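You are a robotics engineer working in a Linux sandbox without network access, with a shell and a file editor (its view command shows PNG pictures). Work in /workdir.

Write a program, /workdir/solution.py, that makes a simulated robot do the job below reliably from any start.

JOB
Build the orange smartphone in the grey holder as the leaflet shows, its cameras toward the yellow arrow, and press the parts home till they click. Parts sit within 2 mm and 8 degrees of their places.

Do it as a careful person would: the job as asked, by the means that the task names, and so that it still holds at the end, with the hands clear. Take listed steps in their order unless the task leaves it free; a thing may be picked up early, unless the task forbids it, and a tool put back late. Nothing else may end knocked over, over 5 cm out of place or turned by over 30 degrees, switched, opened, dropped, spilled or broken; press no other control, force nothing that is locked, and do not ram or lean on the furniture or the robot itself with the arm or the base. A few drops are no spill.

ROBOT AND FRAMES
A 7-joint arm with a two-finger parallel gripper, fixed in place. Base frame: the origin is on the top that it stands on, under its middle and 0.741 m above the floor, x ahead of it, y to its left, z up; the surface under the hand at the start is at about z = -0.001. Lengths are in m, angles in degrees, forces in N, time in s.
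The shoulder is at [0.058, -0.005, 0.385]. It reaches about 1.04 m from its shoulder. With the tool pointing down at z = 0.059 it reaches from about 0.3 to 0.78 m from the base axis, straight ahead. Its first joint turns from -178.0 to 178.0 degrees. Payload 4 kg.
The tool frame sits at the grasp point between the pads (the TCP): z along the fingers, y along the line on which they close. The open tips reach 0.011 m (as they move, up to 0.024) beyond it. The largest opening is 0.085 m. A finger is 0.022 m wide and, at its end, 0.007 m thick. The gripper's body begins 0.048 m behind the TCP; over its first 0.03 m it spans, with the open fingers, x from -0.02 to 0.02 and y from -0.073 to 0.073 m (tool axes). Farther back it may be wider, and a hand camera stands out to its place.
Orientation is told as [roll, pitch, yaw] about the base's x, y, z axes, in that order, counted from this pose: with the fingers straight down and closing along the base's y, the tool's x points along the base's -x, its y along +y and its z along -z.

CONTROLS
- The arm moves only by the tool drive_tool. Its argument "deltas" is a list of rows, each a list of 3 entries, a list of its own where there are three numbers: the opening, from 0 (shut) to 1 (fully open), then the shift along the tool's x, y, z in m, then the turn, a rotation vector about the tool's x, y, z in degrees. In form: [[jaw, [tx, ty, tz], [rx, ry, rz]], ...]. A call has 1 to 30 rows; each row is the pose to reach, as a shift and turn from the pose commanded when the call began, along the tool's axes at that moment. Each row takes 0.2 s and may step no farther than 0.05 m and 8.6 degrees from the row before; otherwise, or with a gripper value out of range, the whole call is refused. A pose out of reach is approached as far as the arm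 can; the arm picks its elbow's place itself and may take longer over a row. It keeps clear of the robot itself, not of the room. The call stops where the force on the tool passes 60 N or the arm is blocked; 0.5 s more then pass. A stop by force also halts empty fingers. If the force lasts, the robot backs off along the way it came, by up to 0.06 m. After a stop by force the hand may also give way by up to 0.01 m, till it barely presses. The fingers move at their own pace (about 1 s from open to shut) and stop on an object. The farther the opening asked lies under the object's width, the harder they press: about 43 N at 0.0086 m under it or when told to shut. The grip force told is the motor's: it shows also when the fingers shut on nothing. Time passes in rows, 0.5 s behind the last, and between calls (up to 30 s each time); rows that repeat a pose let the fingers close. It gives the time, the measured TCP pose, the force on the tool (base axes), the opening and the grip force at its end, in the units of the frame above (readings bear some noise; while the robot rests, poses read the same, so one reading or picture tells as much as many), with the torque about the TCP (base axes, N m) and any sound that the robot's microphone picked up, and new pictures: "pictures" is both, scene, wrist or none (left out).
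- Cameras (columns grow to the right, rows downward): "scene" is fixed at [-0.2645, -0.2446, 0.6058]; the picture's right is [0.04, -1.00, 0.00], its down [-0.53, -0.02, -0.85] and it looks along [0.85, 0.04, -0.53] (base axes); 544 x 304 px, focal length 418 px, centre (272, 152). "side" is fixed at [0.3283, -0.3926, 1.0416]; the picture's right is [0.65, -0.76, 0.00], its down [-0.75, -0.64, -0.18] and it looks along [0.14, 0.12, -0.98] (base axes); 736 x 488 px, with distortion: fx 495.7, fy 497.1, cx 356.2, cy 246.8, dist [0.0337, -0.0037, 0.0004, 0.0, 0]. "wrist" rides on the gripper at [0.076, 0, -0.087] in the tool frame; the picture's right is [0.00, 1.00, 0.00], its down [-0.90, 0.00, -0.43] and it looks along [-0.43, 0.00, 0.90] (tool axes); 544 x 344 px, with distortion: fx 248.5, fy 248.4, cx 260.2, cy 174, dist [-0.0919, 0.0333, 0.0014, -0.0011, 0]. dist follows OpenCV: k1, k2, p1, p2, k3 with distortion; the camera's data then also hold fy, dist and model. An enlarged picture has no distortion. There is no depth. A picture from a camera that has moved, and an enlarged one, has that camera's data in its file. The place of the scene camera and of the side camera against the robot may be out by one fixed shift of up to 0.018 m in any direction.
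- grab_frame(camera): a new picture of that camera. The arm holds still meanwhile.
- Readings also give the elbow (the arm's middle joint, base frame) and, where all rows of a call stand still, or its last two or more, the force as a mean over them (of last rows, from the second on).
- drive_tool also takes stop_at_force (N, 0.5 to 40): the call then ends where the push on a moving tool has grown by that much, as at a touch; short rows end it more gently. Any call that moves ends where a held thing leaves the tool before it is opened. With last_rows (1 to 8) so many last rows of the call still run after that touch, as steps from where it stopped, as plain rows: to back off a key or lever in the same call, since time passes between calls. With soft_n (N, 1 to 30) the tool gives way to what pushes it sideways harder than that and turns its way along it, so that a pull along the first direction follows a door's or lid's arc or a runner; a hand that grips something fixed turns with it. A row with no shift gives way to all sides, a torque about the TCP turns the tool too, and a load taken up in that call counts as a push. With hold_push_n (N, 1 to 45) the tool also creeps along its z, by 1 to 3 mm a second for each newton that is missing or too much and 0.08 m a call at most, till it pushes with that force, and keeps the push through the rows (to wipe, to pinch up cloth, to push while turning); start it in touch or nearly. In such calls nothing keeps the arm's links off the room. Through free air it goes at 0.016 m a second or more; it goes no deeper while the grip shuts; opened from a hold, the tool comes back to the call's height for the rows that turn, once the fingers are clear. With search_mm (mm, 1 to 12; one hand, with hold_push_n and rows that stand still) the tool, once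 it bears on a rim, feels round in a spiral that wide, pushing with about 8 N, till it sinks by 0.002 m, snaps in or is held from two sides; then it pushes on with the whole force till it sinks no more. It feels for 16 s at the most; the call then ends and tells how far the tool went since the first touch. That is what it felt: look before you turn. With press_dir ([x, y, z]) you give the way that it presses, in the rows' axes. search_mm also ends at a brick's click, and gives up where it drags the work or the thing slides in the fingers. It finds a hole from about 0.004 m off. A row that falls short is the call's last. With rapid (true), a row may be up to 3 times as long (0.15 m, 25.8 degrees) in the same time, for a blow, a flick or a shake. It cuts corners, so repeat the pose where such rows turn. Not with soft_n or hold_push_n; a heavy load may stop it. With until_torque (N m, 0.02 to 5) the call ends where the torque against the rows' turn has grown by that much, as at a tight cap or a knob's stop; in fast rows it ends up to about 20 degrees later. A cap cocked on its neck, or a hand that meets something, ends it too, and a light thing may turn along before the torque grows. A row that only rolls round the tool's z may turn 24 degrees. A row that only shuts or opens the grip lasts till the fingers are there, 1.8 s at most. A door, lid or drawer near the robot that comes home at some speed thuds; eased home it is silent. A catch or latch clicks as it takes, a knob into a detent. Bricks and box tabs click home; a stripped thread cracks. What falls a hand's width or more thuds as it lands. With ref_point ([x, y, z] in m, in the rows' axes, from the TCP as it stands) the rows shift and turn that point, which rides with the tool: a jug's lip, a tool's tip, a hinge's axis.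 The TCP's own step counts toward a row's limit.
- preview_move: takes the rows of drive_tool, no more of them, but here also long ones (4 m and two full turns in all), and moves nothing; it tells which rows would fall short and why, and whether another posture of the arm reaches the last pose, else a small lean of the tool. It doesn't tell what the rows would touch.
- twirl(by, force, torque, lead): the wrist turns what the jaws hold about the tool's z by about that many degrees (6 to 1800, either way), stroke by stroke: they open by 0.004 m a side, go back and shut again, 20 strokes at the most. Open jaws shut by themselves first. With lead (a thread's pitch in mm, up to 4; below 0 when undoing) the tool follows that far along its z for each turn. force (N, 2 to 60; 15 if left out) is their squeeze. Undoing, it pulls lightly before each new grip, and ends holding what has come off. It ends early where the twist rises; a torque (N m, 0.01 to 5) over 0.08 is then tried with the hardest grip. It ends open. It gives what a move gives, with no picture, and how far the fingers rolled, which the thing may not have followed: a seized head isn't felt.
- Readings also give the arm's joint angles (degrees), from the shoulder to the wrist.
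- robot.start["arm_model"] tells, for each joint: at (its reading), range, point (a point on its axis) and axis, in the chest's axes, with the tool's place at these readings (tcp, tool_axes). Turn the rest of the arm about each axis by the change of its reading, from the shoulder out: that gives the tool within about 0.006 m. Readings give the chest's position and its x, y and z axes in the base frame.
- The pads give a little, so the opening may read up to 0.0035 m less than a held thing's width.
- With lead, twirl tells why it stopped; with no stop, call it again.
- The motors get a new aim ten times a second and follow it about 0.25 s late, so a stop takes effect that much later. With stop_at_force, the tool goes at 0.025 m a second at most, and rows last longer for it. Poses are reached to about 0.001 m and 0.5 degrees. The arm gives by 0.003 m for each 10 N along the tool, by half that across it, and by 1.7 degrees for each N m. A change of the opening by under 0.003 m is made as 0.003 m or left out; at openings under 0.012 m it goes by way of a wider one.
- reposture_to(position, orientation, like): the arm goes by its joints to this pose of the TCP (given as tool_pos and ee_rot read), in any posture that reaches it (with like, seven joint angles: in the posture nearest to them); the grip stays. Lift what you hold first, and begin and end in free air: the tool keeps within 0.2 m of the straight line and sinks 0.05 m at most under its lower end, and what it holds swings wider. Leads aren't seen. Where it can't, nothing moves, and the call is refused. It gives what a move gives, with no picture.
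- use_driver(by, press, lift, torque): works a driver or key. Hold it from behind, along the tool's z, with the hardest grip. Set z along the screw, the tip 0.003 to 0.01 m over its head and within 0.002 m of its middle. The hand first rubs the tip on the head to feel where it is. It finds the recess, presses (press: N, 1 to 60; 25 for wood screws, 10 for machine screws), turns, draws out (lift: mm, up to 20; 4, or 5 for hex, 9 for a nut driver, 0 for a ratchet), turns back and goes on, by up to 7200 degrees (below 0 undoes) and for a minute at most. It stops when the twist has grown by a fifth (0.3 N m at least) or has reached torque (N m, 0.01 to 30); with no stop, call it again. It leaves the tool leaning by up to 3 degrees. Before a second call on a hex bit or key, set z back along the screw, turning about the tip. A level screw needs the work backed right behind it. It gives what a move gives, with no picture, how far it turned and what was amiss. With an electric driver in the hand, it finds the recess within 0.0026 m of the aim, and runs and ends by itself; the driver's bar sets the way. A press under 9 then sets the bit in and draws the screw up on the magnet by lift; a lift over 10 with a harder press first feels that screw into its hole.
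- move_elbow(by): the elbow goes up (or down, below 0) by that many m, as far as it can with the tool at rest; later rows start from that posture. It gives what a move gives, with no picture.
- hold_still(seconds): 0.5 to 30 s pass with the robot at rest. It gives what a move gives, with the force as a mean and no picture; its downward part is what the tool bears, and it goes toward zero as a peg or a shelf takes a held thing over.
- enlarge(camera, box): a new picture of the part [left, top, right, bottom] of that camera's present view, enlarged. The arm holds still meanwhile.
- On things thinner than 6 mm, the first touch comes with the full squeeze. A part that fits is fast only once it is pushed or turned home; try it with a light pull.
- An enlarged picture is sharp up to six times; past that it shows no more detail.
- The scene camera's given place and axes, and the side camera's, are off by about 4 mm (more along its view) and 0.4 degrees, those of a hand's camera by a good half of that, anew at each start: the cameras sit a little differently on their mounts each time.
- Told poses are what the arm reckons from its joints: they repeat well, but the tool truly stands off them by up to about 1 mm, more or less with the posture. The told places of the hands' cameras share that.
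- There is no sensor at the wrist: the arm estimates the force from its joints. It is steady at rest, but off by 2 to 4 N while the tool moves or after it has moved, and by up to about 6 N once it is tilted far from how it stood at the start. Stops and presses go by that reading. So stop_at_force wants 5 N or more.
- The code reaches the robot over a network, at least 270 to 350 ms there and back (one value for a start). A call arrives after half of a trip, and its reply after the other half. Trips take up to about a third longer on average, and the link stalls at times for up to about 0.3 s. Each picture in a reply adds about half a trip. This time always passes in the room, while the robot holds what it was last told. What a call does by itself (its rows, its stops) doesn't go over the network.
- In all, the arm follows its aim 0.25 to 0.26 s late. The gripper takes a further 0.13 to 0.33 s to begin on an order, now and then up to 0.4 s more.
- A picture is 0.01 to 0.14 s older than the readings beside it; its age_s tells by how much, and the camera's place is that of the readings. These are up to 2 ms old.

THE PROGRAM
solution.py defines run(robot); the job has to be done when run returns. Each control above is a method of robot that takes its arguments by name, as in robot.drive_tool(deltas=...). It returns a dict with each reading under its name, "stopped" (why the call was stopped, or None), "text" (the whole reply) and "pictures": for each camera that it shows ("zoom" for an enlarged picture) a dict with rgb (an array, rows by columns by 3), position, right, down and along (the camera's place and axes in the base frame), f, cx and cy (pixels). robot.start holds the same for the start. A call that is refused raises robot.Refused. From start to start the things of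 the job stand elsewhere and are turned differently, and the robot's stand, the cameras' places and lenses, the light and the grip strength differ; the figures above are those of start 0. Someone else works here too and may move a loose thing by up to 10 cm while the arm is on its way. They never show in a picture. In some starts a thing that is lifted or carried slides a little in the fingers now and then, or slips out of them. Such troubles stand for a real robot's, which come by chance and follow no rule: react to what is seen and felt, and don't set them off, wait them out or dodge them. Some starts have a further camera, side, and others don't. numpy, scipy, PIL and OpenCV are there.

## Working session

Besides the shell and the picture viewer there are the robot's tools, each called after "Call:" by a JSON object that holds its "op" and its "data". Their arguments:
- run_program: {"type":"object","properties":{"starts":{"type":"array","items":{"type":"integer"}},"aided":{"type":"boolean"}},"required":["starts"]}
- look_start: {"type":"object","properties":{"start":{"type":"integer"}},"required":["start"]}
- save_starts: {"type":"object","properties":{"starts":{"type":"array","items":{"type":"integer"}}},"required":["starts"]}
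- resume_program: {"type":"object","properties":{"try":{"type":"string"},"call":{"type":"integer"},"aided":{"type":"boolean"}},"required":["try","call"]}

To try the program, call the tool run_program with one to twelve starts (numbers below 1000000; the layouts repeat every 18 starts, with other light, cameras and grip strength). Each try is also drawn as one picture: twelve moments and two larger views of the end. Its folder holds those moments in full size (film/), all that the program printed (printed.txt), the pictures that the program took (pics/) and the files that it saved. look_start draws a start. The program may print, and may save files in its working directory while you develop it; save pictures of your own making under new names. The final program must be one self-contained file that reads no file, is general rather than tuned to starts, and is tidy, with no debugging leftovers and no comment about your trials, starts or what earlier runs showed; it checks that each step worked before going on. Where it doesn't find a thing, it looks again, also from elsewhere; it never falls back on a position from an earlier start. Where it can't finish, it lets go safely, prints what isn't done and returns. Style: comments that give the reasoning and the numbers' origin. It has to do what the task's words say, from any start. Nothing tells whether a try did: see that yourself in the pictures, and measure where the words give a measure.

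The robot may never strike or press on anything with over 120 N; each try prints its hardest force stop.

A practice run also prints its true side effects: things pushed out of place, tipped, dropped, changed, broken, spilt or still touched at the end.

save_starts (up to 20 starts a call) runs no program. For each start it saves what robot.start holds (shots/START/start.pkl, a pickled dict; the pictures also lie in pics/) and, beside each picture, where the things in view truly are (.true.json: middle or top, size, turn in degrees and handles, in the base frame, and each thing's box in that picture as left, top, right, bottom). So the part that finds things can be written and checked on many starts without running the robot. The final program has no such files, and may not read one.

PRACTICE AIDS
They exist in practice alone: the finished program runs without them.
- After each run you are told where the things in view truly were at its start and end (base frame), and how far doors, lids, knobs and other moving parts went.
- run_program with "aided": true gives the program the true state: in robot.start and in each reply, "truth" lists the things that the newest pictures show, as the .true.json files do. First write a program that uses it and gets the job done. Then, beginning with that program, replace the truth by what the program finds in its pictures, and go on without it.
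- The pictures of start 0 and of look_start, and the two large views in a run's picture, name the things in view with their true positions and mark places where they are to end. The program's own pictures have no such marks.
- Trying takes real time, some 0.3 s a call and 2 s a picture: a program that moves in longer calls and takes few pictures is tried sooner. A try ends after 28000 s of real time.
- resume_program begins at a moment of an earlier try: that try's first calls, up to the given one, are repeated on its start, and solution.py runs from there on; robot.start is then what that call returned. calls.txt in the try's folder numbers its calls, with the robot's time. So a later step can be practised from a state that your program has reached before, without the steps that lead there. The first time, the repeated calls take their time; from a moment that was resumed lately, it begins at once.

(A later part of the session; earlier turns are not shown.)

```bash
cd /workdir; cat src/1_geometry.py src/2_kit.py
```

```text
"""Builds the orange smartphone in its holder, in the leaflet's order.

Lengths are in mm and angles in degrees; poses are 4 x 4 matrices in the base frame.
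"""
import contextlib
import copy
import functools
import itertools
from dataclasses import dataclass

import cv2
import numpy as np
from scipy.ndimage import binary_fill_holes
from scipy.spatial.transform import Rotation


class Trouble(Exception):
    """A step did not work out."""


# ------------------------------------------------------------------ geometry

DOWN = np.diag([-1.0, 1.0, -1.0, 1.0])  # the tool's axes at roll = pitch = yaw = 0
inv = np.linalg.inv
norm = np.linalg.norm


def pose(place=(0, 0, 0), turn=(0, 0, 0)):
    T = np.eye(4)
    T[:3, :3] = cv2.Rodrigues(np.radians(np.asarray(turn, float)))[0]
    T[:3, 3] = place
    return T


def level(x=0.0, y=0.0, z=0.0, yaw=0.0):
    return pose((x, y, z), (0, 0, yaw))


def carry(T, points):
    return np.asarray(points) @ T[:3, :3].T + T[:3, 3]


def turn_of(T):
    return Rotation.from_matrix(T[:3, :3]).as_rotvec(degrees=True)


def yaw_of(T):
    return np.degrees(np.arctan2(-T[0, 1], T[1, 1]))


def tilt_of(T):
    return np.degrees(np.arccos(min(1.0, abs(T[2, 2]))))


def flattened(T):
    return level(*T[:3, 3], yaw_of(T))


def wrap(angle, period=360.0):
    return (angle + period / 2) % period - period / 2


def apart(A, B):
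    """Distance between two poses as seen from above."""
    return norm(A[:2, 3] - B[:2, 3])


# ------------------------------------------------------------------- the kit
# Sizes, patterns and colours are measured on enlarged pictures of the kit. A model's
# origin is the middle of its underside; +y is the end that goes toward the arrow.

STEEL, WHITE, BLACK, SLATE = (150, 150, 148), (185, 185, 180), (45, 45, 48), (100, 103, 112)
GOLD, COPPER, RED, ORANGE = (175, 138, 48), (170, 98, 52), (165, 45, 42), (195, 72, 42)
GREEN, BLUE, LENS, INK = (45, 108, 62), (40, 62, 120), (45, 55, 105), (15, 17, 27)
TABLE = (82, 114, 95)


@dataclass
class Face:
    """A level rounded rectangle of one colour.

    Where a wall has the colour of the face above it, the edge that shows is the wall's
    foot. `near` and `far` give that height for the sides toward and away from the camera.
    """
    colour: tuple
    w: float
    h: float
    z: float
    r: float = 0.0
    x: float = 0.0
    y: float = 0.0
    near: float = None
    far: float = None
    exact: bool = True  # whether the outline is true to the thing

    def depth(self, points):
        """How far points lie inside the outline (negative outside)."""
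        d = abs(points[..., :2] - (self.x, self.y)) - (self.w / 2 - self.r, self.h / 2 - self.r)
        return self.r - norm(np.maximum(d, 0), axis=-1) - np.minimum(d.max(-1), 0)

    def outline(self, step):
        """Rows of x, y, outward normal, near height and far height along the outline."""
        a, b, rows = self.w / 2 - self.r, self.h / 2 - self.r, []

        def spread(half):
            n = int(np.ceil(2 * half / step)) if half > 0.35 else 0
            return ((np.arange(n) + 0.5) * 2 / max(n, 1) - 1) * half

        for s in (1, -1):
            rows += [(u, s * self.h / 2, 0, s) for u in spread(a)]
            rows += [(s * self.w / 2, u, s, 0) for u in spread(b)]
        if self.r > 1.2 or not rows:
            n = 4 * int(np.ceil(2 * self.r / step))
            for t in (np.arange(n) + 0.5) * 2 * np.pi / n:
                c, s = np.cos(t), np.sin(t)
                rows.append((np.sign(c) * a + self.r * c, np.sign(s) * b + self.r * s, c, s))
        heights = [self.z if z is None else z for z in (self.near, self.far)]
        return np.array([(x + self.x, y + self.y, nx, ny, *heights) for x, y, nx, ny in rows])


def disc(colour, d, z, **more):
    return Face(colour, d, d, z, d / 2, **more)


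def grid(colour, w, h, z, xs, ys, **more):
    return [Face(colour, w, h, z, x=x, y=y, **more) for x in xs for y in ys]


class Model:
    """How a thing looks from above: faces painted one over the other."""

    def __init__(self, name, height, folds, faces, rim=True, behind=None, legs=0.0):
        self.name, self.faces, self.height, self.behind = name, faces, height, behind
        self.legs = legs  # a bracket is a thin plate on two legs of this height, at its ends along x
        self.folds = folds  # it looks the same after 1/folds of a turn; 0 if it is round
        self.size = np.array([2 * max(abs(f.x) + f.w / 2 for f in faces),
                              2 * max(abs(f.y) + f.h / 2 for f in faces)])
        self.colours = np.array([f.colour for f in faces] + [behind or BLACK], float)
        outlines = [f.outline(np.sqrt(self.size.prod()) / 40 + 0.4) for f in faces if f.exact]
        edges = np.vstack(outlines)
        inner, outer = (self.face_at(edges[:, :2] + s * edges[:, 2:4]) for s in (-0.1, 0.1))
        step = self.colours[outer] - self.colours[inner]
        keep = np.where(outer < 0, rim, step.any(1))
        # The colour step across an edge is known, except at the rim, where anything may lie behind.
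        # Metal brightens and darkens with the light, so of a small step only the change of hue counts.
        step -= step.mean(1, keepdims=True) * (abs(step.mean(1, keepdims=True)) < 40)
        known = ((outer >= 0) | bool(behind)) & (norm(step, axis=1) > 10)
        step *= (known / np.maximum(norm(step, axis=1), 1))[:, None]
        self.edges, self.steps = edges[keep], step[keep]
        self.widths = np.repeat([min(f.w, f.h) for f in faces if f.exact], [len(o) for o in outlines])[keep]
        # Points away from all edges, with the face that each lies on, for comparing colours.
        points = (np.random.default_rng(0).random((300, 2)) - 0.5) * self.size
        index, clear = self.face_at(points), np.min([abs(f.depth(points)) for f in faces], 0)
        keep = (index >= 0) & (clear > 0.2 + self.size.min() / 100)
        self.patches = np.c_[points, self.height_at(points)][keep], index[keep]

    @functools.lru_cache(maxsize=None)
    def blurred(self, blur):
        """The colours at the patches when details are smeared over `blur` mm."""
        points, own = self.patches
        index = self.face_at(points[:, None, :2] + blur * np.random.default_rng(0).normal(size=(24, 2)))
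        return self.colours[np.where(index < 0, own[:, None], index)].mean(1)

    def overturned(self):
        """The plain shapes that a fallen part may show: on its back and, if it is stout, on a side."""
        body, (w, h), t = self.faces[0], self.size, self.height
        folds = 2 if self.folds == 1 else self.folds
        back = Face(body.colour, w, h, t - self.legs - 0.3, body.r, near=body.near if t > 5 else None)
        return [Model(self.name, t, folds, [back], behind=self.behind, legs=self.legs)] + [
            Model(self.name, high, 2, [Face(body.colour, long - 0.6, t, high - 0.4)])
            for long, high in {(w, h), (h, w)} if high < 6 * t]

    def face_at(self, points):
        index = np.full(points.shape[:-1], -1)
        for k, face in enumerate(self.faces):
            index[face.depth(points) > 0] = k
        return index

    def height_at(self, points):
        return np.array([face.z for face in self.faces] + [-np.inf])[self.face_at(points)]

    def corners(self, margin=0.0):
        x, y = self.size / 2 + margin
        return np.array(list(itertools.product((-x, x), (-y, y), (0, self.height))))

    def box(self, T, margin=0.0):
        corners = self.corners(margin)
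        return T, corners[0], corners[-1]


FLOOR, RIM = 2.4, 3.8  # heights of the frame's pocket floors and of the walls between them

JACK = Model("headphone jack", 4.2, 2, [
    Face(GREEN, 7, 14, 4.0, 0.8), *grid(GOLD, 1.5, 2.2, 4.2, (-2, 2), (-4, 0, 4))])
EARPIECE = Model("earpiece", 3.4, 2, [Face(STEEL, 15, 9, 3.1, 0.8), Face(BLACK, 12, 6, 3.4, 1.5)])
FRONT_CAMERA = Model("front camera", 4.0, 4, [
    Face(GOLD, 9, 9, 3.7, 0.8), disc(BLACK, 6.4, 4), disc(LENS, 1.4, 4)])
REAR_CAMERA = Model("rear camera", 5.0, 4, [
    Face(STEEL, 12, 12, 4.6, 0.8), disc(BLACK, 9.4, 5), disc(LENS, 2, 5)])
MOTOR = Model("vibration motor", 3.4, 0, [disc(STEEL, 9.9, 3.1), disc(RED, 8, 3.4)])
CARD_READER = Model("memory card reader", 3.2, 2, [
    Face(STEEL, 11, 14, 2.9, 0.8), *grid(GOLD, 0.8, 8, 3.2, np.arange(-3.5, 4, 1.4), (0,))])
SIM_READER = Model("sim reader", 3.2, 2, [
    Face(STEEL, 11, 24, 2.9, 0.8), *grid(BLACK, 2, 4, 3.2, (-2.4, 2.4), (-7, 0, 7))])
SPEAKER = Model("loudspeaker", 4.2, 2, [
    Face(BLACK, 19, 15, 3.9, 1.5, near=0.5), Face(SLATE, 14, 10, 4.2, 2)])
PORT_BOARD = Model("charging port board", 4.2, 1, [
    Face(GREEN, 28, 15, 1.5, 1, near=0.8), Face(STEEL, 8.8, 7, 4.2, 0.8, 2.6, -4, exact=False),
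    Face(BLACK, 8, 3.4, 2.6, 0, -8, 3.7, near=1.6),
    *[Face(STEEL, 0.8, 1.5, 1.6, x=x, y=y) for x, y in ((-2.67, 5.5), (4.9, 5.25), (-9.87, -1.15))],
    *[Face(STEEL, 1.5, 0.8, 1.6, x=x, y=y) for x, y in ((5.33, 3.52), (-9.24, 0.52), (-6.97, -5.69), (-5.67, 0))]])
MAIN_BOARD = Model("main board", 2.6, 1, [
    Face(BLUE, 50, 22, 2.6, 1), Face(WHITE, 3.8, 13.2, 2.6, x=21.6),
    Face(GOLD, 14.55, 16.55, 1.6, 0.8, 11, near=2.6), Face(BLUE, 12.5, 14.5, 1.6, 0.5, 11),
    Face(GOLD, 24.55, 16.55, 1.6, 0.8, -10.5, near=2.6), Face(BLUE, 22.5, 14.5, 1.6, 0.5, -10.5),
    Face(BLACK, 8, 9, 1.6, x=11), Face(BLACK, 11, 11, 1.6, x=-13), Face(BLACK, 5, 7, 1.6, x=-3.5, y=2)])
SMALL_SHIELD = Model("small shield", 2.8, 2, [
    Face(COPPER, 14, 16, 2.5, 0.6), *grid(BLACK, 1, 1, 2.8, (-3.5, 3.5), (-4, 0, 4), r=0.5)])
LARGE_SHIELD = Model("large shield", 2.8, 2, [
    Face(STEEL, 24, 16, 2.5, 0.6), *grid(BLACK, 1, 1, 2.8, (-6, 6), (-4, 0, 4), r=0.5)])
BATTERY = Model("battery", 4.6, 1, [
    Face(BLACK, 40, 57, 4.2, 1.5, near=0.5), Face(WHITE, 38, 49, 4.6, 0.5, y=-3),
    Face(COPPER, 38, 5.6, 4.6, y=24.9)], rim=False)  # its black rim does not show on the frame
WIDE_BRACKET = Model("wide bracket", 4.8, 2, [
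    Face(BLACK, 53.2, 21, 4.6, near=3.8), Face(SLATE, 40, 14, 4.8)], legs=3.6)
NARROW_BRACKET = Model("narrow bracket", 4.2, 2, [
    Face(STEEL, 52.6, 14, 4.2), *grid(GOLD, 40, 1.4, 4.2, (0,), (-3, 3))], legs=3.0)
COVER = Model("orange cover", 7.8, 1, [
    Face(ORANGE, 59, 126, 7.8, 8, near=0), disc(GOLD, 8, 6.8, y=26),
    disc(BLACK, 10, 7.1, x=-18, y=51)], behind=SLATE)  # all else is less orange
COVER_PATCH = Model("patch of the cover", 7.8, 0, [disc(ORANGE, 7, 7.8)])
SENSOR = Model("fingerprint sensor", 2.8, 0, [disc(STEEL, 11.8, 2.5), disc(WHITE, 10, 2.8, exact=False)])
# In some light the sensor's steel is as bright as its white face. Only the edge between them tells its top from its back.
SENSOR_FACE = Model("sensor's face", 2.8, 0, [disc(STEEL, 11.8, 2.5), disc(WHITE, 10, 2.8)], rim=False)
GLASS = Model("camera glass", 2.8, 4, [
    Face(STEEL, 15, 15, 2.5, 1.5), Face(INK, 13, 13, 2.8, 1), disc(LENS, 7, 2.8)])

# The middles of the frame's pockets, which are 0.3 mm wider all round than their parts.
POCKETS = {JACK: (22, 50), EARPIECE: (-2, 53), FRONT_CAMERA: (12, 53), REAR_CAMERA: (-18, 51),
           MOTOR: (21, -32), CARD_READER: (21, -16), SIM_READER: (21, 6), SPEAKER: (15, -50),
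           PORT_BOARD: (-10.5, -50), MAIN_BOARD: (0, 31.5), BATTERY: (-6.5, -10.5)}
FRAME = Model("frame", RIM, 1, [
    Face(STEEL, 59, 126, FLOOR, 8), Face(BLACK, 56.4, 123.4, RIM, 6.7, near=FLOOR),
    *[Face(STEEL, *(part.size + 0.6), FLOOR, 0 if part.folds else 5.3, x, y, near=RIM)
      for part, (x, y) in POCKETS.items()]], rim=False)  # its shiny rim shows several edges

# The holder's bed carries the frame. The arrow is drawn as a disc inside its triangle.
PLATE, BED = 10.2, 24.0
SCREW_HEADS = grid(WHITE, 7.6, 7.6, PLATE + 1, (-42.5, 42.5), (-79, 79), r=3.8)
HOLDER = Model("holder", BED, 1, [
    Face(SLATE, 101, 174, PLATE, 6, near=0), Face(BLACK, 45, 134, BED, near=PLATE),
    *grid(BLACK, 67, 16, BED + 3, (0,), (-59, 59), near=PLATE), *SCREW_HEADS,
    disc(GOLD, 13, BED, y=75, exact=False)])
ARROW = Model("arrow", BED, 0, [disc(GOLD, 10, BED)])
HOLDER_BOXES = [  # round the plate, the bed, the corner blocks and the arrow
    ((-50.5, -87, 0), (50.5, 87, PLATE + 1)), ((-22.5, -67, 0), (22.5, 67, BED)),
    *[((x - 5.5, y - 8, 0), (x + 5.5, y + 8, BED + 3.9)) for x in (-28, 28) for y in (-59, 59)],
    *[((-half, 69, 0), (half, 88 - 1.2 * half, BED)) for half in (4, 7, 10, 13)]]

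# The sides of the two shut fingers as the wrist camera sees them, with the slit between the pads.
FINGERS = Model("fingers", 0, 2, [Face(SLATE, 11.2, 33.8, 0), Face(BLACK, 1.6, 33.8, 0)])


@dataclass(eq=False)
class Step:
    """A part, what it goes onto, and its seat there."""
    part: Model
    base: Model
    seat: np.ndarray
    proud: float = 0.0  # how far a catch holds it above its seat until it is pressed; 0 if it drops in
    walls: float = 1.6  # how high above the seat something is in its way

    @property
    def release(self):
        """A catch takes hold of its part from 3.6 mm down. Were the part still in the fingers, the frame would shake."""
        return 4.4 * bool(self.proud)

    @property
    def hover(self):
        """The height above the seat at which the part is lined up."""
        return max(self.walls + 0.35, self.release)


def pocket(part, proud=0.0, **more):
    return Step(part, FRAME, level(*POCKETS[part], FLOOR), proud, **more)


# The leaflet's steps 2 to 12, one to a line. Within a line, the order leaves room for the fingers.
STEPS = [
    Step(FRAME, HOLDER, level(z=BED), walls=6),
    pocket(JACK), pocket(EARPIECE),
    pocket(FRONT_CAMERA, 1.4), pocket(REAR_CAMERA, 1.4),
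    pocket(MOTOR), pocket(CARD_READER), pocket(SIM_READER),
    pocket(PORT_BOARD, 1.4), pocket(SPEAKER),
    pocket(MAIN_BOARD, 1.4, walls=5.2),  # the fingers reach below it, and have to stay above the jack
    Step(LARGE_SHIELD, MAIN_BOARD, level(-10.5, 0, 1.8), 1.2), Step(SMALL_SHIELD, MAIN_BOARD, level(11, 0, 1.8), 1.2),
    pocket(BATTERY, 1.4, walls=4.2),
    *[Step(bracket, FRAME, level(0, y, RIM), 1.4, walls=4.6) for bracket, y in ((WIDE_BRACKET, 31.5), (NARROW_BRACKET, -50))],
    Step(COVER, FRAME, level(z=FLOOR), 1.4, walls=7),
    Step(SENSOR, COVER, level(0, 26, 6.8), 1.2), Step(GLASS, COVER, level(-18, 51, 6.8), 1.2)]
```

```bash
cd /workdir; cat src/3_vision.py
```

```text
# -------------------------------------------------------------------- vision


def told_pose(picture):
    T = pose(np.array(picture["position"]) * 1000)
    T[:3, :3] = Rotation.from_matrix(np.transpose([picture[k] for k in ("right", "down", "along")])).as_matrix()
    return T


def white_balance(rgb):
    """Gains for red, green and blue that give the table, which is most of what is green, its own colour."""
    tint = hue(cv2.blur(rgb.astype(np.float32), (5, 5)))[0]
    green = (tint[..., 1] > tint[..., 0] + 0.08) & (tint[..., 1] > tint[..., 2] + 0.05)
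    gains = TABLE / np.median(np.vstack([rgb[green], TABLE]), axis=0)
    return gains / gains.mean()


class View:
    """An undistorted picture, its camera's pose, and boxes (pose, low, high) that hide things in it."""

    def __init__(self, picture, T=None, boxes=(), gains=1.0):
        rgb, self.f = np.ascontiguousarray(picture["rgb"]), picture["f"]
        self.centre = np.array([picture["cx"], picture["cy"]]) - 0.5
        if picture.get("dist") is not None:
            K = np.array([[self.f, 0, self.centre[0]], [0, self.f, self.centre[1]], [0, 0, 1]])
            lens = K.copy()
            lens[1, 1] = picture.get("fy", self.f)
            rgb = cv2.undistort(rgb, lens, np.array(picture["dist"], float), None, K)
        self.rgb = cv2.GaussianBlur((rgb * gains).astype(np.float32), (0, 0), 0.7)
        self.shape = np.array(rgb.shape[1::-1])
        self.T = told_pose(picture) if T is None else T
        self.boxes = list(boxes)

    def behind(self, boxes):
        """The same view with more things in the way."""
        view = copy.copy(self)
        view.boxes = self.boxes + boxes
        return view

    def pixels(self, points):
        q = (points - self.T[:3, 3]) @ self.T[:3, :3]
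        return self.centre + self.f * q[..., :2] / np.maximum(q[..., 2:], 1)

    def sample(self, pixels):
        return cv2.remap(self.rgb, np.clip(pixels, -9, 9999).astype(np.float32), None, cv2.INTER_CUBIC,
                         borderMode=cv2.BORDER_REPLICATE)

    def slide(self, T, z):
        """Moves a pose along the line of sight to the height z."""
        ray = T[:3, 3] - self.T[:3, 3]
        return pose(ray * (z - T[2, 3]) / ray[2]) @ T

    def grain(self, point):
        """The size of a pixel at a point."""
        return max((point - self.T[:3, 3]) @ self.T[:3, 2], 1) / self.f

    def shows(self, points):
        pixels = self.pixels(points)
        seen = ((pixels > 3) & (pixels < self.shape - 4)).all(-1)
        for T, low, high in self.boxes:
            eye = carry(inv(T), self.T[:3, 3])
            ray = carry(inv(T), points) - eye + 1e-9
            a, b = (low - eye) / ray, (high - eye) / ray
            enter, leave = np.minimum(a, b).max(-1), np.maximum(a, b).min(-1)
            seen &= (enter > leave) | (enter > 1) | (leave < 0)
        return seen


def edges_of(model, T, eye):
    """The model's edge points and normals, in its own axes, as they show from `eye`."""
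    e = model.edges
    toward = ((carry(inv(T), eye)[:2] - e[:, :2]) * e[:, 2:4]).sum(1) > 0
    return np.c_[e[:, :2], np.where(toward, e[:, 4], e[:, 5])], np.c_[e[:, 2:4], np.zeros(len(e))]


class Match:
    """The picture's edges within `reach` pixels of where a model at T would have them."""

    def __init__(self, view, model, T, reach):
        points, normals = edges_of(model, T, view.T[:3, 3])
        seen = view.shows(carry(T, points)) & (model.widths > 3 * view.grain(T[:3, 3]))
        self.count, self.points, self.across = seen.sum(), points[seen], np.zeros((0, 2))
        self.found = self.weight = self.skew = np.zeros(0)
        known, side = model.steps[seen].any(1), np.argmax(np.c_[normals, -normals][seen], 1)
        # Many things have a like outline, so the pattern inside has to agree as well; if there is none, every side.
        self.kinds = (known, ~known) if model.steps.any() else [side == k for k in set(side)]
        if not self.count:
            return
        normals, steps = normals[seen], model.steps[seen]
        at = view.pixels(carry(T, self.points))
        along = view.pixels(carry(T, self.points + 0.1 * np.cross(normals, (0, 0, 1)))) - at
        along /= norm(along, axis=1)[:, None]
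        across = along[:, ::-1] * (1, -1)
        outward = view.pixels(carry(T, self.points + 0.1 * normals)) - at
        self.across = across * np.sign((outward * across).sum(1))[:, None]
        s = np.arange(-reach - 1.5, reach + 1.6, 0.5)
        line = at[:, None] + s[:, None] * self.across[:, None]
        left, middle, right = (view.sample(line + k * along[:, None]) for k in (-1.2, 0, 1.2))
        profile = (left + middle + right) / 3
        slope, s = profile[:, 4:] - profile[:, :-4], s[3:-3]
        power = np.where(known[:, None], (slope * steps[:, None]).sum(2), norm(slope, axis=2))
        before, here, after = power[:, :-2], power[:, 1:-1], power[:, 2:]
        peaks = np.where((here >= before) & (here >= after) & (here > 6), here, 0)  # grain stays under 6
        best = np.arange(self.count), np.argmax(np.sqrt(peaks) * np.exp(-0.5 * (s / reach) ** 2), 1)
        a, b, c = before[best], here[best], after[best]
        offset = s[best[1]] + np.clip(0.25 * (a - c) / np.minimum(a - 2 * b + c, -1e-6), -0.25, 0.25)
        self.found = (at * self.across).sum(1) + offset
        # In a mesh or in print there is some edge everywhere, but it seldom runs the right way.
        self.skew = norm((right - left)[:, 3:-3][best], axis=1) / np.maximum(norm(slope[:, 1:-1][best], axis=1), 6)
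        self.skew *= np.minimum(model.widths[seen] / view.grain(T[:3, 3]) / 10, 1)  # small shapes look rounded
        # Rims are bevelled and catch the light, so printed edges count for more.
        self.weight = (peaks[best] > 0) * np.where(known, 1.0, 0.25)

    def misses(self, view, T):
        return (view.pixels(carry(T, self.points)) * self.across).sum(1) - self.found


def reaches(views, T, off):
    """How many pixels to look for edges, round by round, if a pose is right to about `off` mm."""
    return np.geomspace(np.clip(off / min(view.grain(T[:3, 3]) for view in views), 3, 24), 2, 4)


def adjust(sights, spread, rounds):
    """Robust least squares on edges.

    sights(x) lists (view, model, pose) for the unknowns x, which lie within about `spread`
    of zero. Returns x and, for each sight, the share of its visible edges that agree.
    """
    x, stiffness = np.zeros(len(spread)), 1 / np.square(spread)
    for reach in rounds:
        matches = [Match(*sight, reach) for sight in sights(x)]

        def misses(values):
            return np.concatenate([m.misses(view, T) for m, (view, _, T) in zip(matches, sights(values))])

        r, weight = misses(x), np.concatenate([m.weight for m in matches])
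        J = np.stack([(misses(x + e) - r) * 1e3 for e in 1e-3 * np.eye(len(x))], 1)
        d = np.zeros(len(x))
        for k in range(6):
            w = weight / (1 + ((r + J @ d) / max(0.7, reach / (1 + k))) ** 2) ** 2 / 0.4 ** 2
            d = -np.linalg.solve((J.T * w) @ J + np.diag(stiffness), (J.T * w) @ r + stiffness * x)
        x += d
    shares = []
    for m, (view, _, T) in zip(matches, sights(x)):
        slack = 1 + np.where(m.weight < 1, 0.2, 0.03) / view.grain(T[:3, 3])
        agree = (m.weight > 0) & (m.skew < 0.6) & (abs(m.misses(view, T)) < slack)
        worst = sorted(agree[kind].mean() for kind in m.kinds if kind.sum() >= 4)[:2]
        shares.append(np.sqrt(worst[0] * worst[-1]) if worst else 0.0)
    return x, shares


def fit(model, views, T, spread, off=0.8):
    """Refines a pose that is right to about `off` mm; returns it and the least share of agreeing edges."""
    def sights(x):
        moved = T @ pose(x[:3], x[3:6])
        # Each further picture's told place is good to 0.15 mm against the first one's.
        shifts = np.vstack([np.zeros(3), x[6:].reshape(-1, 3)])
        return [(view, model, pose(shift) @ moved) for view, shift in zip(views, shifts)]

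    x, shares = adjust(sights, [*spread] + [0.15] * (3 * len(views) - 3), reaches(views, T, off))
    return T @ pose(x[:3], x[3:6]), min(shares)


def hue(rgb):
    """Colour without brightness, and brightness, both on a log scale."""
    logs = np.log(np.maximum(rgb, 0) + 15)
    return logs - logs.mean(-1, keepdims=True), logs.mean(-1)


def likeness(view, model, T):
    """How well the colours inside the outline agree with the model's, from 0 to 1."""
    points, index = model.patches
    points = carry(T, points)
    seen = view.shows(points)
    if seen.mean() < 0.25:
        return 0.0
    index = index[seen]
    tint, light = hue(view.sample(view.pixels(points[seen])[None])[0])
    tint0, light0 = hue(model.blurred(round(1.2 * view.grain(T[:3, 3]), 1))[seen])
    fading = np.maximum(norm(tint, axis=1), 0.55) / np.maximum(norm(tint0, axis=1), 0.55)
    tint0 *= np.minimum(fading, 1)[:, None]  # glare washes a strong colour out, but not to grey
    weight = 1 / np.sqrt(np.bincount(index)[index])
    gain = np.clip(np.average(light - light0, weights=weight), -0.7, 0.6)  # from deep shade to glare
    miss = (norm(tint - tint0, axis=1) / (0.25 + 0.3 * norm(tint0, axis=1))) ** 4 + ((light - light0 - gain) / 0.55) ** 4
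    return np.average(1 / (1 + miss), weights=weight)


@dataclass
class Sighting:
    score: float
    T: np.ndarray
    shape: Model

    def seen_in(self, view):
        """The score, less the share of the thing that is out of sight."""
        return self.score * view.shows(carry(self.T, self.shape.patches[0])).mean()


def lattice(T, n, cell, z=0.0):
    """A square grid of points that reaches n cells from a pose's origin."""
    ticks = np.arange(-n, n + 1) * cell
    return carry(T, np.dstack([*np.meshgrid(ticks, ticks), np.full((len(ticks),) * 2, z)]))


def laid_flat(view, points, cell):
    """The picture laid onto a grid of points, on a log scale."""
    over = int(np.clip(round(cell / view.grain(points.mean((0, 1)))), 1, 3))
    flat = view.sample(cv2.resize(view.pixels(points), None, fx=over, fy=over))
    flat = cv2.resize(flat, points.shape[1::-1], interpolation=cv2.INTER_AREA)
    return cv2.GaussianBlur(np.log(np.maximum(flat, 0) + 25), (0, 0), 0.6)


def edge_directions(view, points, cell):
    """The doubled direction of the picture's edges at a grid of points."""
    flat = laid_flat(view, points, cell)
    gx, gy = (cv2.Sobel(flat, -1, *order, scale=1 / 8) for order in ((1, 0), (0, 1)))
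    xx, yy, xy = (gx * gx).sum(2), (gy * gy).sum(2), (gx * gy).sum(2)
    return (np.dstack([xx - yy, 2 * xy]) * (view.shows(points) / (xx + yy + 0.06 ** 2))[..., None]).astype(np.float32)


def spot(view, model, guess, radius, swing=180.0, spread=(2, 2, 0.5, 0.1, 0.1, 5)):
    """Sightings of a model within `radius` and `swing` of a guess, in the guess's plane, best first.

    Edge directions propose places whatever lies behind; fitted edges and colours then score them.
    A wide search is made on a coarse grid first.
    """
    eye, top, coarse = view.T[:3, 3], np.median(model.edges[:, 5]), radius > 30
    size = np.sqrt(model.size.prod())
    cell = max(size / 30 + 0.4 if coarse else size / 45, 0.25, 0.8 * view.grain(guess[:3, 3]))
    half = int(norm(model.size) / 2 / cell) + 3
    n = int(radius / cell) + half
    ticks = np.arange(-n, n + 1) * cell
    field = edge_directions(view, lattice(guess, n, cell, top), cell)
    swing = min(swing, 180 / model.folds) if model.folds else 0
    yaws = np.linspace(-swing, swing, 2 * int(np.radians(swing) * half / 1.7 + 1) + 1) if swing > 3 else [0]
    scores = []
    for yaw in yaws:
        turn = level(yaw=yaw)
        edge, normal = (carry(turn, v[model.widths > 2 * cell]) for v in edges_of(model, guess @ turn, eye))
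        ray = carry(inv(guess), eye) - edge
        edge = edge + ray * (top - edge[:, 2:]) / ray[:, 2:]
        column, row = np.clip(np.round(edge[:, :2] / cell).astype(int) + half, 0, 2 * half).T
        pattern = np.zeros((2 * half + 1, 2 * half + 1, 2), np.float32)
        np.add.at(pattern, (row, column), np.c_[normal[:, 0] ** 2 - normal[:, 1] ** 2, 2 * normal[:, 0] * normal[:, 1]])
        scores.append(cv2.matchTemplate(field, pattern / len(edge), cv2.TM_CCORR))
    scores = np.array(scores)
    best, ranked = scores.max(0), []
    peaks = np.argwhere((best > 0.15) & (best == cv2.dilate(best, np.ones((5, 5)))))
    for r, c in sorted(peaks, key=lambda peak: -best[tuple(peak)])[:25]:
        # Edges hardly tell a thing from itself turned end for end; its colours do.
        for reverse in (0, 180) if swing == 180 else (0,):
            T = guess @ level(ticks[c + half], ticks[r + half], 0, yaws[scores[:, r, c].argmax()] + reverse)
            ranked.append(Sighting(best[r, c] * likeness(view, model, T), T, model))
    sightings = []
    for candidate in sorted(ranked, key=lambda s: -s.score)[:3]:
        if candidate.score > 0.08 and coarse:
            sightings += spot(view, model, candidate.T, min(3 * cell, 30), 8, spread)[:1]
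        elif candidate.score > 0.08 and not any(s.score > 0.9 for s in sightings):
            T, share = fit(model, [view], candidate.T, spread, 2 * cell)
            sightings.append(Sighting(share * likeness(view, model, T), T, model))
    return sorted(sightings, key=lambda s: -s.score)


def blobs(view, part, middle, half):
    """Poses of patches that stand out from what is round them and could be the part, seen from any side."""
    cell = max(part.size.min() / 15, 1)
    points = lattice(middle, int(half / cell), cell)
    flat = np.clip((laid_flat(view, points, cell) - 3.1) * 100, 0, 255).astype(np.uint8)
    odd = (norm(flat - cv2.medianBlur(flat, 45).astype(float), axis=2) > 45) & view.shows(points)
    odd = cv2.morphologyEx(odd.astype(np.uint8), cv2.MORPH_OPEN, np.ones((3, 3)))  # drops thin shadows
    _, _, sizes, centres = cv2.connectedComponentsWithStats(odd)
    return [pose(points[round(row), round(column)] - middle[:3, 3]) @ middle
            for (column, row), area in zip(centres[1:], sizes[1:, cv2.CC_STAT_AREA] * cell ** 2)
            if 0.7 * part.size.min() * part.height < area < 3 * part.size.prod()]


def shows_face(view, part, T):
    """The cover and the sensor look alike from both sides, but for a hole and a fine ring."""
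    if part is COVER:
        hole = T @ level(*POCKETS[REAR_CAMERA])
        return view.shows(carry(hole, COVER_PATCH.corners())).all() and likeness(view, COVER_PATCH, hole) < 0.5
    return part is not SENSOR or fit(SENSOR_FACE, [view], T, (1, 1, 2, 0.1, 0.1, 0.1))[1] > 0.4


def on_side(view, part, shape, T):
    """The pose of a part that stands on a side: it faces the camera if its pattern shows, and else away."""
    if carry(inv(T), view.T[:3, 3])[1] < 0:
        T = T @ level(yaw=180)
    upright = pose((0, -part.height / 2, shape.height / 2), (-90, 0, 0)) @ level(yaw=90 * (shape.height != part.size[1]))
    facing = any(s.score > 0.4 for half in (0, 180) for s in spot(view, part, T @ upright @ level(yaw=half), 3, 0))
    return T @ level(yaw=180 * (not facing)) @ upright
```

```bash
cd /workdir; cat src/5_bench.py
```

```text
# ----------------------------------------------------------------- the bench

MAT, STAND = 3.8, 7.0  # a mat's thickness, and the height of the stands that carry the parts on it
SURVEY = 310.0  # the TCP's height for looking round, above the leaflets
CARRY = 72.0  # the TCP's height above the table on the way, clear of the finished phone
LIKELY, SURE = 0.45, 0.7  # the least score of a thing that is partly hidden, and the most that another thing gets
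TILE = 130.0  # so much of the table shows the smallest part well enough in one picture
CELL, REACH = 1.5, 800  # the size of a cell in the map of the table, and how many there are to each side
FLAT = (2, 2, 0.01, 0.1, 0.1, 5)  # how far off the pose of a level thing at a known height may be
HELD = (2, 2, 0.01, 0.5, 0.5, 2)  # the same for a part between the pads
AFAR = (4, 4, 1.5, 0.1, 0.1, 5)  # the same for a level thing seen from high up, whose size tells little of its height
LEVEL = (4, 4, 4, 0.1, 0.1, 5)  # the same for a level thing seen from close by
FREE = (6, 6, 6, 8, 8, 5)  # the same for a thing that lies anyhow
# Points on the outside of the hand and its camera, and of the wrist behind them, in the tool's axes.
HULL = np.array([(93, 0, -93), (80, 25, -85), (80, -25, -85), (-51, 0, -78), (45, 0, -150), (-45, 0, -150)]
                + [(0, side * y, z) for side in (1, -1) for y, z in ((45, -20), (70, -55), (45, -150))])
WRIST = np.array([(0, y, z) for y in (-55, 55) for z in (-230, -310, -390)])
# What a wide view shows at a pixel: bare table; one of the kit's mats; either; either, or anything that they surround.
BARE, MATS, FLOORING, LOW = range(4)


def floor_masks(view):
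    """The table has little red in its colour, and the mats have still less."""
    tint, table = hue(cv2.blur(view.rgb, (3, 3)))[0], hue(TABLE)[0]
    table = np.median(np.vstack([tint[norm(tint - table, axis=2) < 0.11], table]), axis=0)
    bare = (norm(tint - table, axis=2) < 0.11).astype(np.uint8)
    plain = cv2.morphologyEx(bare | (tint[..., 0] < table[0]), cv2.MORPH_OPEN, np.ones((5, 5)))
    # A loose part may have a mat's colour, but it covers less than 900 pixels.
    _, patches, stats, _ = cv2.connectedComponentsWithStats(cv2.morphologyEx(plain & ~bare, cv2.MORPH_OPEN, np.ones((5, 5))))
    mats = ((patches > 0) & (stats[patches, cv2.CC_STAT_AREA] > 900)).astype(np.uint8)
    mats, flooring = (cv2.morphologyEx(mask, cv2.MORPH_CLOSE, np.ones((19, 19))) for mask in (mats, plain))
    return cv2.medianBlur(bare, 3), binary_fill_holes(mats & ~bare), flooring, binary_fill_holes(plain)


class Bench:
    """Finds things, and keeps track of where they are and where there is room."""

    def __init__(self, robot, arm):
        self.robot, self.arm = robot, arm
        self.at = {}  # the latest pose of each thing whose place is known
        self.last = {}  # where each lost part was last
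        self.fallen = set()  # the parts that may not be face up
        self.shapes = {}  # the shape that each part shows
        self.stands = {}  # boxes round the stands that parts were taken from
        self.mirages = []  # (part, pose) where a closer look did not find it
        self.overviews = []  # (wide view, its masks)
        self.table = 0.0
        self.mats = np.zeros((2 * REACH + 1,) * 2)  # a map of the table; positive where the latest views show a mat

    def shape(self, part):
        return self.shapes.get(part, part)

    def note(self, part, shape, T):
        """The kit is laid out the way round that it goes in, so of like turns the one nearest to the holder's is taken."""
        if shape.folds:
            askew = yaw_of(T) - yaw_of(self.at[HOLDER])
            turn = wrap(askew, 360 / shape.folds) - askew
        elif tilt_of(T) > 10:  # a round part that leans is to be taken across its level diameter
            turn = np.degrees(np.arctan2(T[2, 1], T[2, 0]))
        else:  # and a level one square to the stands near it, or the fingers might take its own stand along
            nearest = min((box[0] for box in self.fixtures()), key=lambda P: apart(P, T))
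            turn = (yaw_of(nearest) - yaw_of(T)) * (shape is part)
        self.at[part], self.shapes[part] = T @ level(yaw=turn), shape

    def note_stand(self, part, T, top):
        half = np.append(part.size * (0.3, 0.4) + 0.4, 0)  # a stand is 0.6 by 0.8 of its part
        self.stands.setdefault(part, (raised(T, top - T[2, 3]), -half, half))

    def lose(self, part, T):
        self.at.pop(part, None)
        self.last[part] = T

    def find_holder(self):
        """The fixed cameras suggest where the holder is and the hand's camera confirms it."""
        def suggestions():
            for camera in sorted(set(self.robot.start["pictures"]) - {"wrist"}):
                view = View(self.robot.grab_frame(camera=camera)["pictures"][camera])
                yield from (s.T for s in spot(view, HOLDER, level(450, 0, self.table), 850)[:2] if s.score > 0.3)
            for bearing, distance in itertools.product((0, -40, 40, -80, 80), (400, 650)):
                yield level(yaw=bearing) @ level(distance, 0, self.table)

        for guess in suggestions():
            view = self.oversee(guess[:3, 3])
            for sighting in spot(view, HOLDER, guess, 250, spread=(5, 5, 10, 0.1, 0.1, 5)):
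                # Nothing but the arrow tells its two ends apart.
                ways = [flattened(sighting.T) @ level(yaw=yaw) for yaw in (0, 180)]
                arrows = [likeness(view, ARROW, T @ level(y=HOLDER.faces[-1].y)) for T in ways]
                if sighting.score > 0.5 and max(arrows) > min(arrows) + 0.15:
                    self.at[HOLDER], self.table = ways[np.argmax(arrows)], sighting.T[2, 3]
                    return
        raise Trouble("the holder is not in sight")

    def oversee(self, point):
        """Takes a wide view from high above a point, or from as near to that as the arm gets."""
        arm = self.arm
        out = point[:2] - arm.shoulder[:2]
        place = arm.shoulder[:2] + out * np.clip(norm(out), 300, 670) / norm(out)
        arm.jaw = 0
        arm.travel(arm.upright(*place, SURVEY, np.copysign(90, arm.joints[6])), SURVEY)
        view = arm.look()
        self.chart(view)
        return view

    def chart(self, view):
        masks = floor_masks(view)
        self.overviews.append((view, masks))
        (column, row), n = (view.T[:2, 3] / CELL).astype(int), 220
        points = lattice(level(column * CELL, row * CELL), n, CELL, self.table + MAT / 2)
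        votes = cv2.remap(2.0 * masks[MATS] - 1, view.pixels(points).astype(np.float32), None, cv2.INTER_LINEAR)
        window = self.mats[REACH + row - n:REACH + row + n + 1, REACH + column - n:REACH + column + n + 1]
        window += 0.6 * view.shows(points) * (votes - window)

    def tiles(self, near, half):
        """Enlarged pictures of the table round the holder, outward from `near`, each with the pose of its middle."""
        tiles = carry(self.at[HOLDER], [(x * TILE, y * TILE, 0) for x in range(-3, 4) for y in (-2, -1, 0, 1)])
        tiles = [near] + [t for t in tiles if norm(t[:2] - near[:2]) > 30]
        while tiles:
            # The hand stays where it is for as long as that gives a good view of some tile.
            offsets = abs(carry(inv(self.arm.T), tiles))
            handy = (offsets[:, 0] < 55) & (offsets[:, 1] < 210) & (self.arm.T[2, 3] > SURVEY - 10)
            k = np.argmin(norm(tiles - near, axis=1) - 1000 * handy)
            tile = tiles.pop(k)
            if not handy[k]:
                try:
                    self.oversee(tile)
                except Trouble as trouble:
                    print(f"{trouble}; looking elsewhere")
                    continue
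            middle = level(*tile[:2], self.table + 6, yaw_of(self.arm.T))
            yield self.arm.look(carry(middle, [(x, y, 0) for x in (-half, half) for y in (-half, half)])), middle

    def survey(self, parts):
        """Looks over the table until each of the parts has been seen clearly."""
        best = dict.fromkeys(sorted(parts, key=lambda part: -part.size.prod()), LIKELY)
        half = TILE / 2 + 20 + 0.7 * min(part.size.max() for part in parts)
        for view, middle in self.tiles(self.at[HOLDER][:3, 3], half):
            for sighting in (s for part in best if best[part] < SURE for s in spot(view, part, middle, half + 15, spread=AFAR)):
                part, z = sighting.shape, np.clip(sighting.T[2, 3], self.table, self.table + MAT + STAND)
                T = view.slide(flattened(sighting.T), z)
                # Screws, pockets and chips look like small parts, and these like each other.
                unsure = [p for p in parts if best[p] < SURE or p.size.max() < 30]
                if not self.may_lie_at(T, LOW) or part.size.max() < 30 and not self.vacant(T[:3, 3], 0, *unsure):
                    continue
                rivals = [p for p in parts if p is part or p in self.at and apart(self.at[p], T) < 6]
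                score, bar = sighting.seen_in(view), max(best[p] for p in rivals)
                if score < max(bar - 0.1, 0.3) or bar > 0.85:
                    continue
                close = self.arm.look(carry(T, part.corners(16)))
                score = max([s.seen_in(close) for s in spot(close, part, T, 5, 8, AFAR)], default=0)
                if score > bar:
                    for rival in rivals:
                        best[rival] = LIKELY
                        self.at.pop(rival, None)
                    best[part] = score
                    self.note(part, part, T)
            if min(best.values()) >= SURE:
                return

    def may_lie_at(self, T, layer):
        """Rules out the pictures on the leaflets, and with FLOORING also other people's things."""
        return self.seen_against(T[None, :3, 3], layer).max() > 0 or apart(T, self.at[HOLDER]) < 100

    def credit(self, part, shape, T):
        """How far a sighting is to be believed, going by where it is."""
        def alike(face):
            return norm(hue(face.colour)[0] - hue(shape.faces[0].colour)[0]) < 0.4

        # The top of another thing may look like the part; any patch of like colour may look like its plain back.
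        patches = [(P @ level(face.x, face.y), face.w * face.h) for thing, P in self.at.items()
                   if thing is not part and apart(T, P) < 100 and (thing in (HOLDER, FRAME) or not self.covered(thing))
                   for face in (thing.faces[:1] if shape is part and thing is not HOLDER else thing.faces) if alike(face)]
        if shape is not part:
            patches += [(P @ level(*np.add(low, high) / 2), np.subtract(high, low)[:2].prod()) for P, low, high in self.fixtures()]
        twin = any(apart(T, P) < 5 and 0.35 < area / shape.size.prod() < 2 for P, area in patches)
        twin |= shape is not part and not self.vacant(T[:3, 3], 0, part, FRAME, *(
            thing for thing in self.at if thing.faces[0].colour != shape.faces[0].colour))
        misled = sum(p is part and apart(T, P) < 5 for p, P in self.mirages)
        return self.may_lie_at(T, LOW if shape is part else FLOORING) * 0.55 ** twin * 0.85 ** misled

    def search(self, part):
        """Finds a lost part, however it lies. What might be it is enlarged and read, outward from where it was."""
        near, half = self.last.get(part, self.at[HOLDER]), TILE / 2 + 12 + 0.7 * part.size.max()
        best, read = Sighting(0.4, None, None), []
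        self.fallen.add(part)
        for k, (view, middle) in enumerate(self.tiles(near[:3, 3], half)):
            on_holder = apart(middle, self.at[HOLDER]) < half + 60
            hints = [s.T for z in (0, BED)[:1 + on_holder] for shape in [part] + part.overturned
                     for s in spot(view, shape, raised(middle, z), half + 15, spread=AFAR)
                     if s.score > (0.25 if shape is part else 0.45) and self.credit(part, shape, self.land(view, s.T)) > 0.6]
            hints += [T for T in blobs(view, part, middle, half) if apart(T, self.at[HOLDER]) > 30
                      and self.credit(part, part.overturned[0], self.land(view, T)) > 0.6 and self.vacant(T[:3, 3], 2, HOLDER)]
            for T in [flattened(near)] * (k == 0) + [self.land(view, T) for T in hints]:
                if best.score < 0.65 and not any(apart(T, P) < 6 for P in read):
                    read.append(T)
                    close = self.arm.look(carry(T, part.corners(16)))
                    for sighting in self.readings(part, close, T, 6 + part.size.max() / 8):
                        P = self.land(close, flattened(sighting.T))
                        score = sighting.score * self.credit(part, sighting.shape, P) * (1 - apart(P, near) / 2000)
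                        if score > best.score:
                            best = Sighting(score, P, sighting.shape)
            if best.score > (0.65 if k < 4 else 0.55):
                break
        if best.T is None:
            raise Trouble(f"the {part.name} is not in sight")
        self.note(part, part, best.T)  # how it lies is left to a closer look
        if best.shape is part and best.score > SURE:
            self.fallen.discard(part)

    def land(self, view, T):
        """Moves a pose along the line of sight onto whatever is known to be there."""
        ray = np.array([view.slide(T, self.table + z) for z in np.arange(36.5, -1, -1)])
        return ray[np.argmax(self.depths(ray[:, :3, 3], None) > 0)]

    def readings(self, part, view, T, radius):
        """How a part may lie within `radius` of T, going by one picture; the likeliest way comes first."""
        low = flattened(self.land(view, T))
        heights = {3 * round(z / 3) for z in (T[2, 3], low[2, 3], self.table + MAT + STAND)}
        flat = [view.slide(flattened(T), z) for z in heights]
        leaning = [raised(low, 4) @ level(yaw=yaw) @ pose(turn=(0, tilt, 0)) for yaw in range(0, 360, 45)
                   for tilt in (20, 40, 58) if np.sin(np.radians(tilt)) * part.size.min() < BED]
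        found = []
        # A plain shape also fits the outline of the part face up, so it has to fit much better.
        ways = [([part], flat + [T] * int(tilt_of(T) > 3), FREE, 1), ([part], leaning, FREE, 0.9),
                (part.overturned[:1], flat, FREE, 0.8), (part.overturned[1:], flat, LEVEL, 0.78)]
        for shapes, guesses, spread, weight in ways if part in self.fallen else ways[:2]:
            if not any(s.score > SURE and s.shape is part for s in found):
                found += [Sighting(s.score * weight, s.T, shape) for shape in shapes for guess in guesses
                          for s in spot(view, shape, guess, radius, spread=spread)[:1]
                          if shape is not part or part not in self.fallen or shows_face(view, part, s.T)]
        return sorted((s for s in found if s.score > LIKELY), key=lambda s: -s.score)

    def examine(self, part):
        """Measures a loose part from close by, however it lies and whatever it lies on; returns the view."""
        arm, T = self.arm, self.at[part]

        def look_from_above(aside):
            here = arm.T
            ahead = 45 - np.clip(carry(inv(here), T[:3, 3])[0], 0, 45)
            arm.move(arm.within_reach(pose(flattened(here)[:3, :2] @ (ahead, aside)) @ here))
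            second = arm.look(carry(T, part.corners(16)))
            arm.move(here)
            return second

        self.lose(part, T)
        view = arm.look(carry(T, part.corners(16)))
        found = self.readings(part, view, T, 16)
        if not found:  # a lamp may be mirrored in it
            view = look_from_above(50)
            found = self.readings(part, view, T, 16)
        if not found:
            self.mirages.append((part, T))
            raise Trouble(f"the {part.name} is not where it was")
        T, shape = found[0].T, found[0].shape
        if shape is part and tilt_of(T) > 10 and part.size.max() < 30:
            # In one picture a small thing's tilt looks like its mirror image; a second picture tells them apart.
            views = [view, look_from_above(-35)]
            T = max((fit(part, views, s.T, FREE, 2) for s in found[:8] if s.shape is part), key=lambda f: f[1])[0]
        if shape is not part:  # a bare outline tells little of the distance
            T = flattened(fit(shape, [view], self.land(view, flattened(T)), FLAT, 2)[0])
        # The tilt of a small thing is uncertain: it counts only if it lifts a corner noticeably.
        elif np.ptp(carry(T, shape.corners())[::2, 2]) < 1.5 or tilt_of(T) < 1.5:
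            T = flattened(fit(shape, [view], flattened(T), LEVEL)[0])
            T = view.slide(T, max(T[2, 3], self.table))
            self.fallen.discard(part)
        if shape in part.overturned[1:]:
            T, shape = on_side(view, part, shape, T), part
        self.note(part, shape, T)
        return view

    def fixtures(self):
        return [(self.at[HOLDER], low, high) for low, high in HOLDER_BOXES] + list(self.stands.values())

    def covered(self, part):
        return self.overlap(carry(self.at[part], [(0, 0, part.height)]), part) > 0

    def hidden(self, part, T):
        """The share of a part's corners that other things hide from the camera of a hand at T."""
        top = carry(self.at[part], self.shape(part).corners(-1)[1::2])
        rays = top + np.linspace(0.02, 0.16, 8)[:, None, None] * ((T @ self.arm.mount)[:3, 3] - top)
        return (self.depths(rays.reshape(-1, 3), part).reshape(-1, 4).max(0) > 0).mean()

    def on_mat(self, points):
        column, row = np.clip(points[:, :2] / CELL + REACH + 0.5, 0, 2 * REACH).astype(int).T
        return self.mats[row, column] > 0

    def depths(self, points, but):
        """How far each point would have to rise to be clear of the table, the mats and all things but one."""
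        depths = self.table + MAT * self.on_mat(points) - points[:, 2]
        boxes = self.fixtures() + [self.shape(thing).box(T, 0.3) for thing, T in self.at.items() if thing not in (HOLDER, but)]
        span = norm(np.ptp(points, axis=0)) + 110
        for T, low, high in boxes:
            if norm(T[:2, 3] - points[0, :2]) < span:
                q = carry(inv(T), points)
                over = ((q[:, :2] > low[:2]) & (q[:, :2] < high[:2])).all(1) & (tilt_of(T) < 50 or q[:, 2] > low[2])
                sunk = T is self.at.get(FRAME) and np.max([face.depth(q[over]) for face in FRAME.faces[2:]], 0) > 1
                depths[over] = np.maximum(depths[over], high[2] - (RIM - FLOOR) * sunk - q[over, 2])
        return depths

    def overlap(self, points, but):
        return self.depths(points, but).max()

    def vacant(self, points, margin, *but):
        """Whether points, seen from above, are `margin` clear of all known things but some."""
        return np.all([(abs(carry(inv(flattened(T)), points)[..., :2]) > self.shape(thing).size / 2 + margin).any(-1)
                       for thing, T in self.at.items() if thing not in but], 0)

    def seen_against(self, points, layer):
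        """For each wide view, 1 where it shows a point against that layer, -1 against anything else, 0 if not at all."""
        votes = []
        for view, masks in self.overviews:
            column, row = np.moveaxis(np.clip(view.pixels(points), 0, view.shape - 1).round().astype(int), -1, 0)
            votes.append(view.shows(points) * (2 * masks[layer][row, column].astype(int) - 1))
        return np.array(votes)

    def bare(self, points, but=None):
        return (self.seen_against(points, BARE).sum(0) > 0) & ~self.on_mat(points) & self.vacant(points, 3, but)

    def doubts(self, T):
        """How many points of the hand would be where the camera has not seen through to the table."""
        return (self.seen_against(carry(T, HULL), LOW).max(0) < 1).sum()

    def roomy(self, T, but):
        """Whether a hand that leans far has only low things under it, and only flooring where it comes close."""
        points = carry(T, np.vstack([HULL, WRIST]))
        below, heights = points * (1, 1, 0) + (0, 0, self.table), points[:, 2] - self.table
        return (((self.seen_against(below, LOW).max(0) > 0) | (heights > 280))
                & ((self.seen_against(below, FLOORING).max(0) > 0) | (heights > 50))
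                & (self.bare(below, but) | (heights > MAT + STAND + 10))).all()
```

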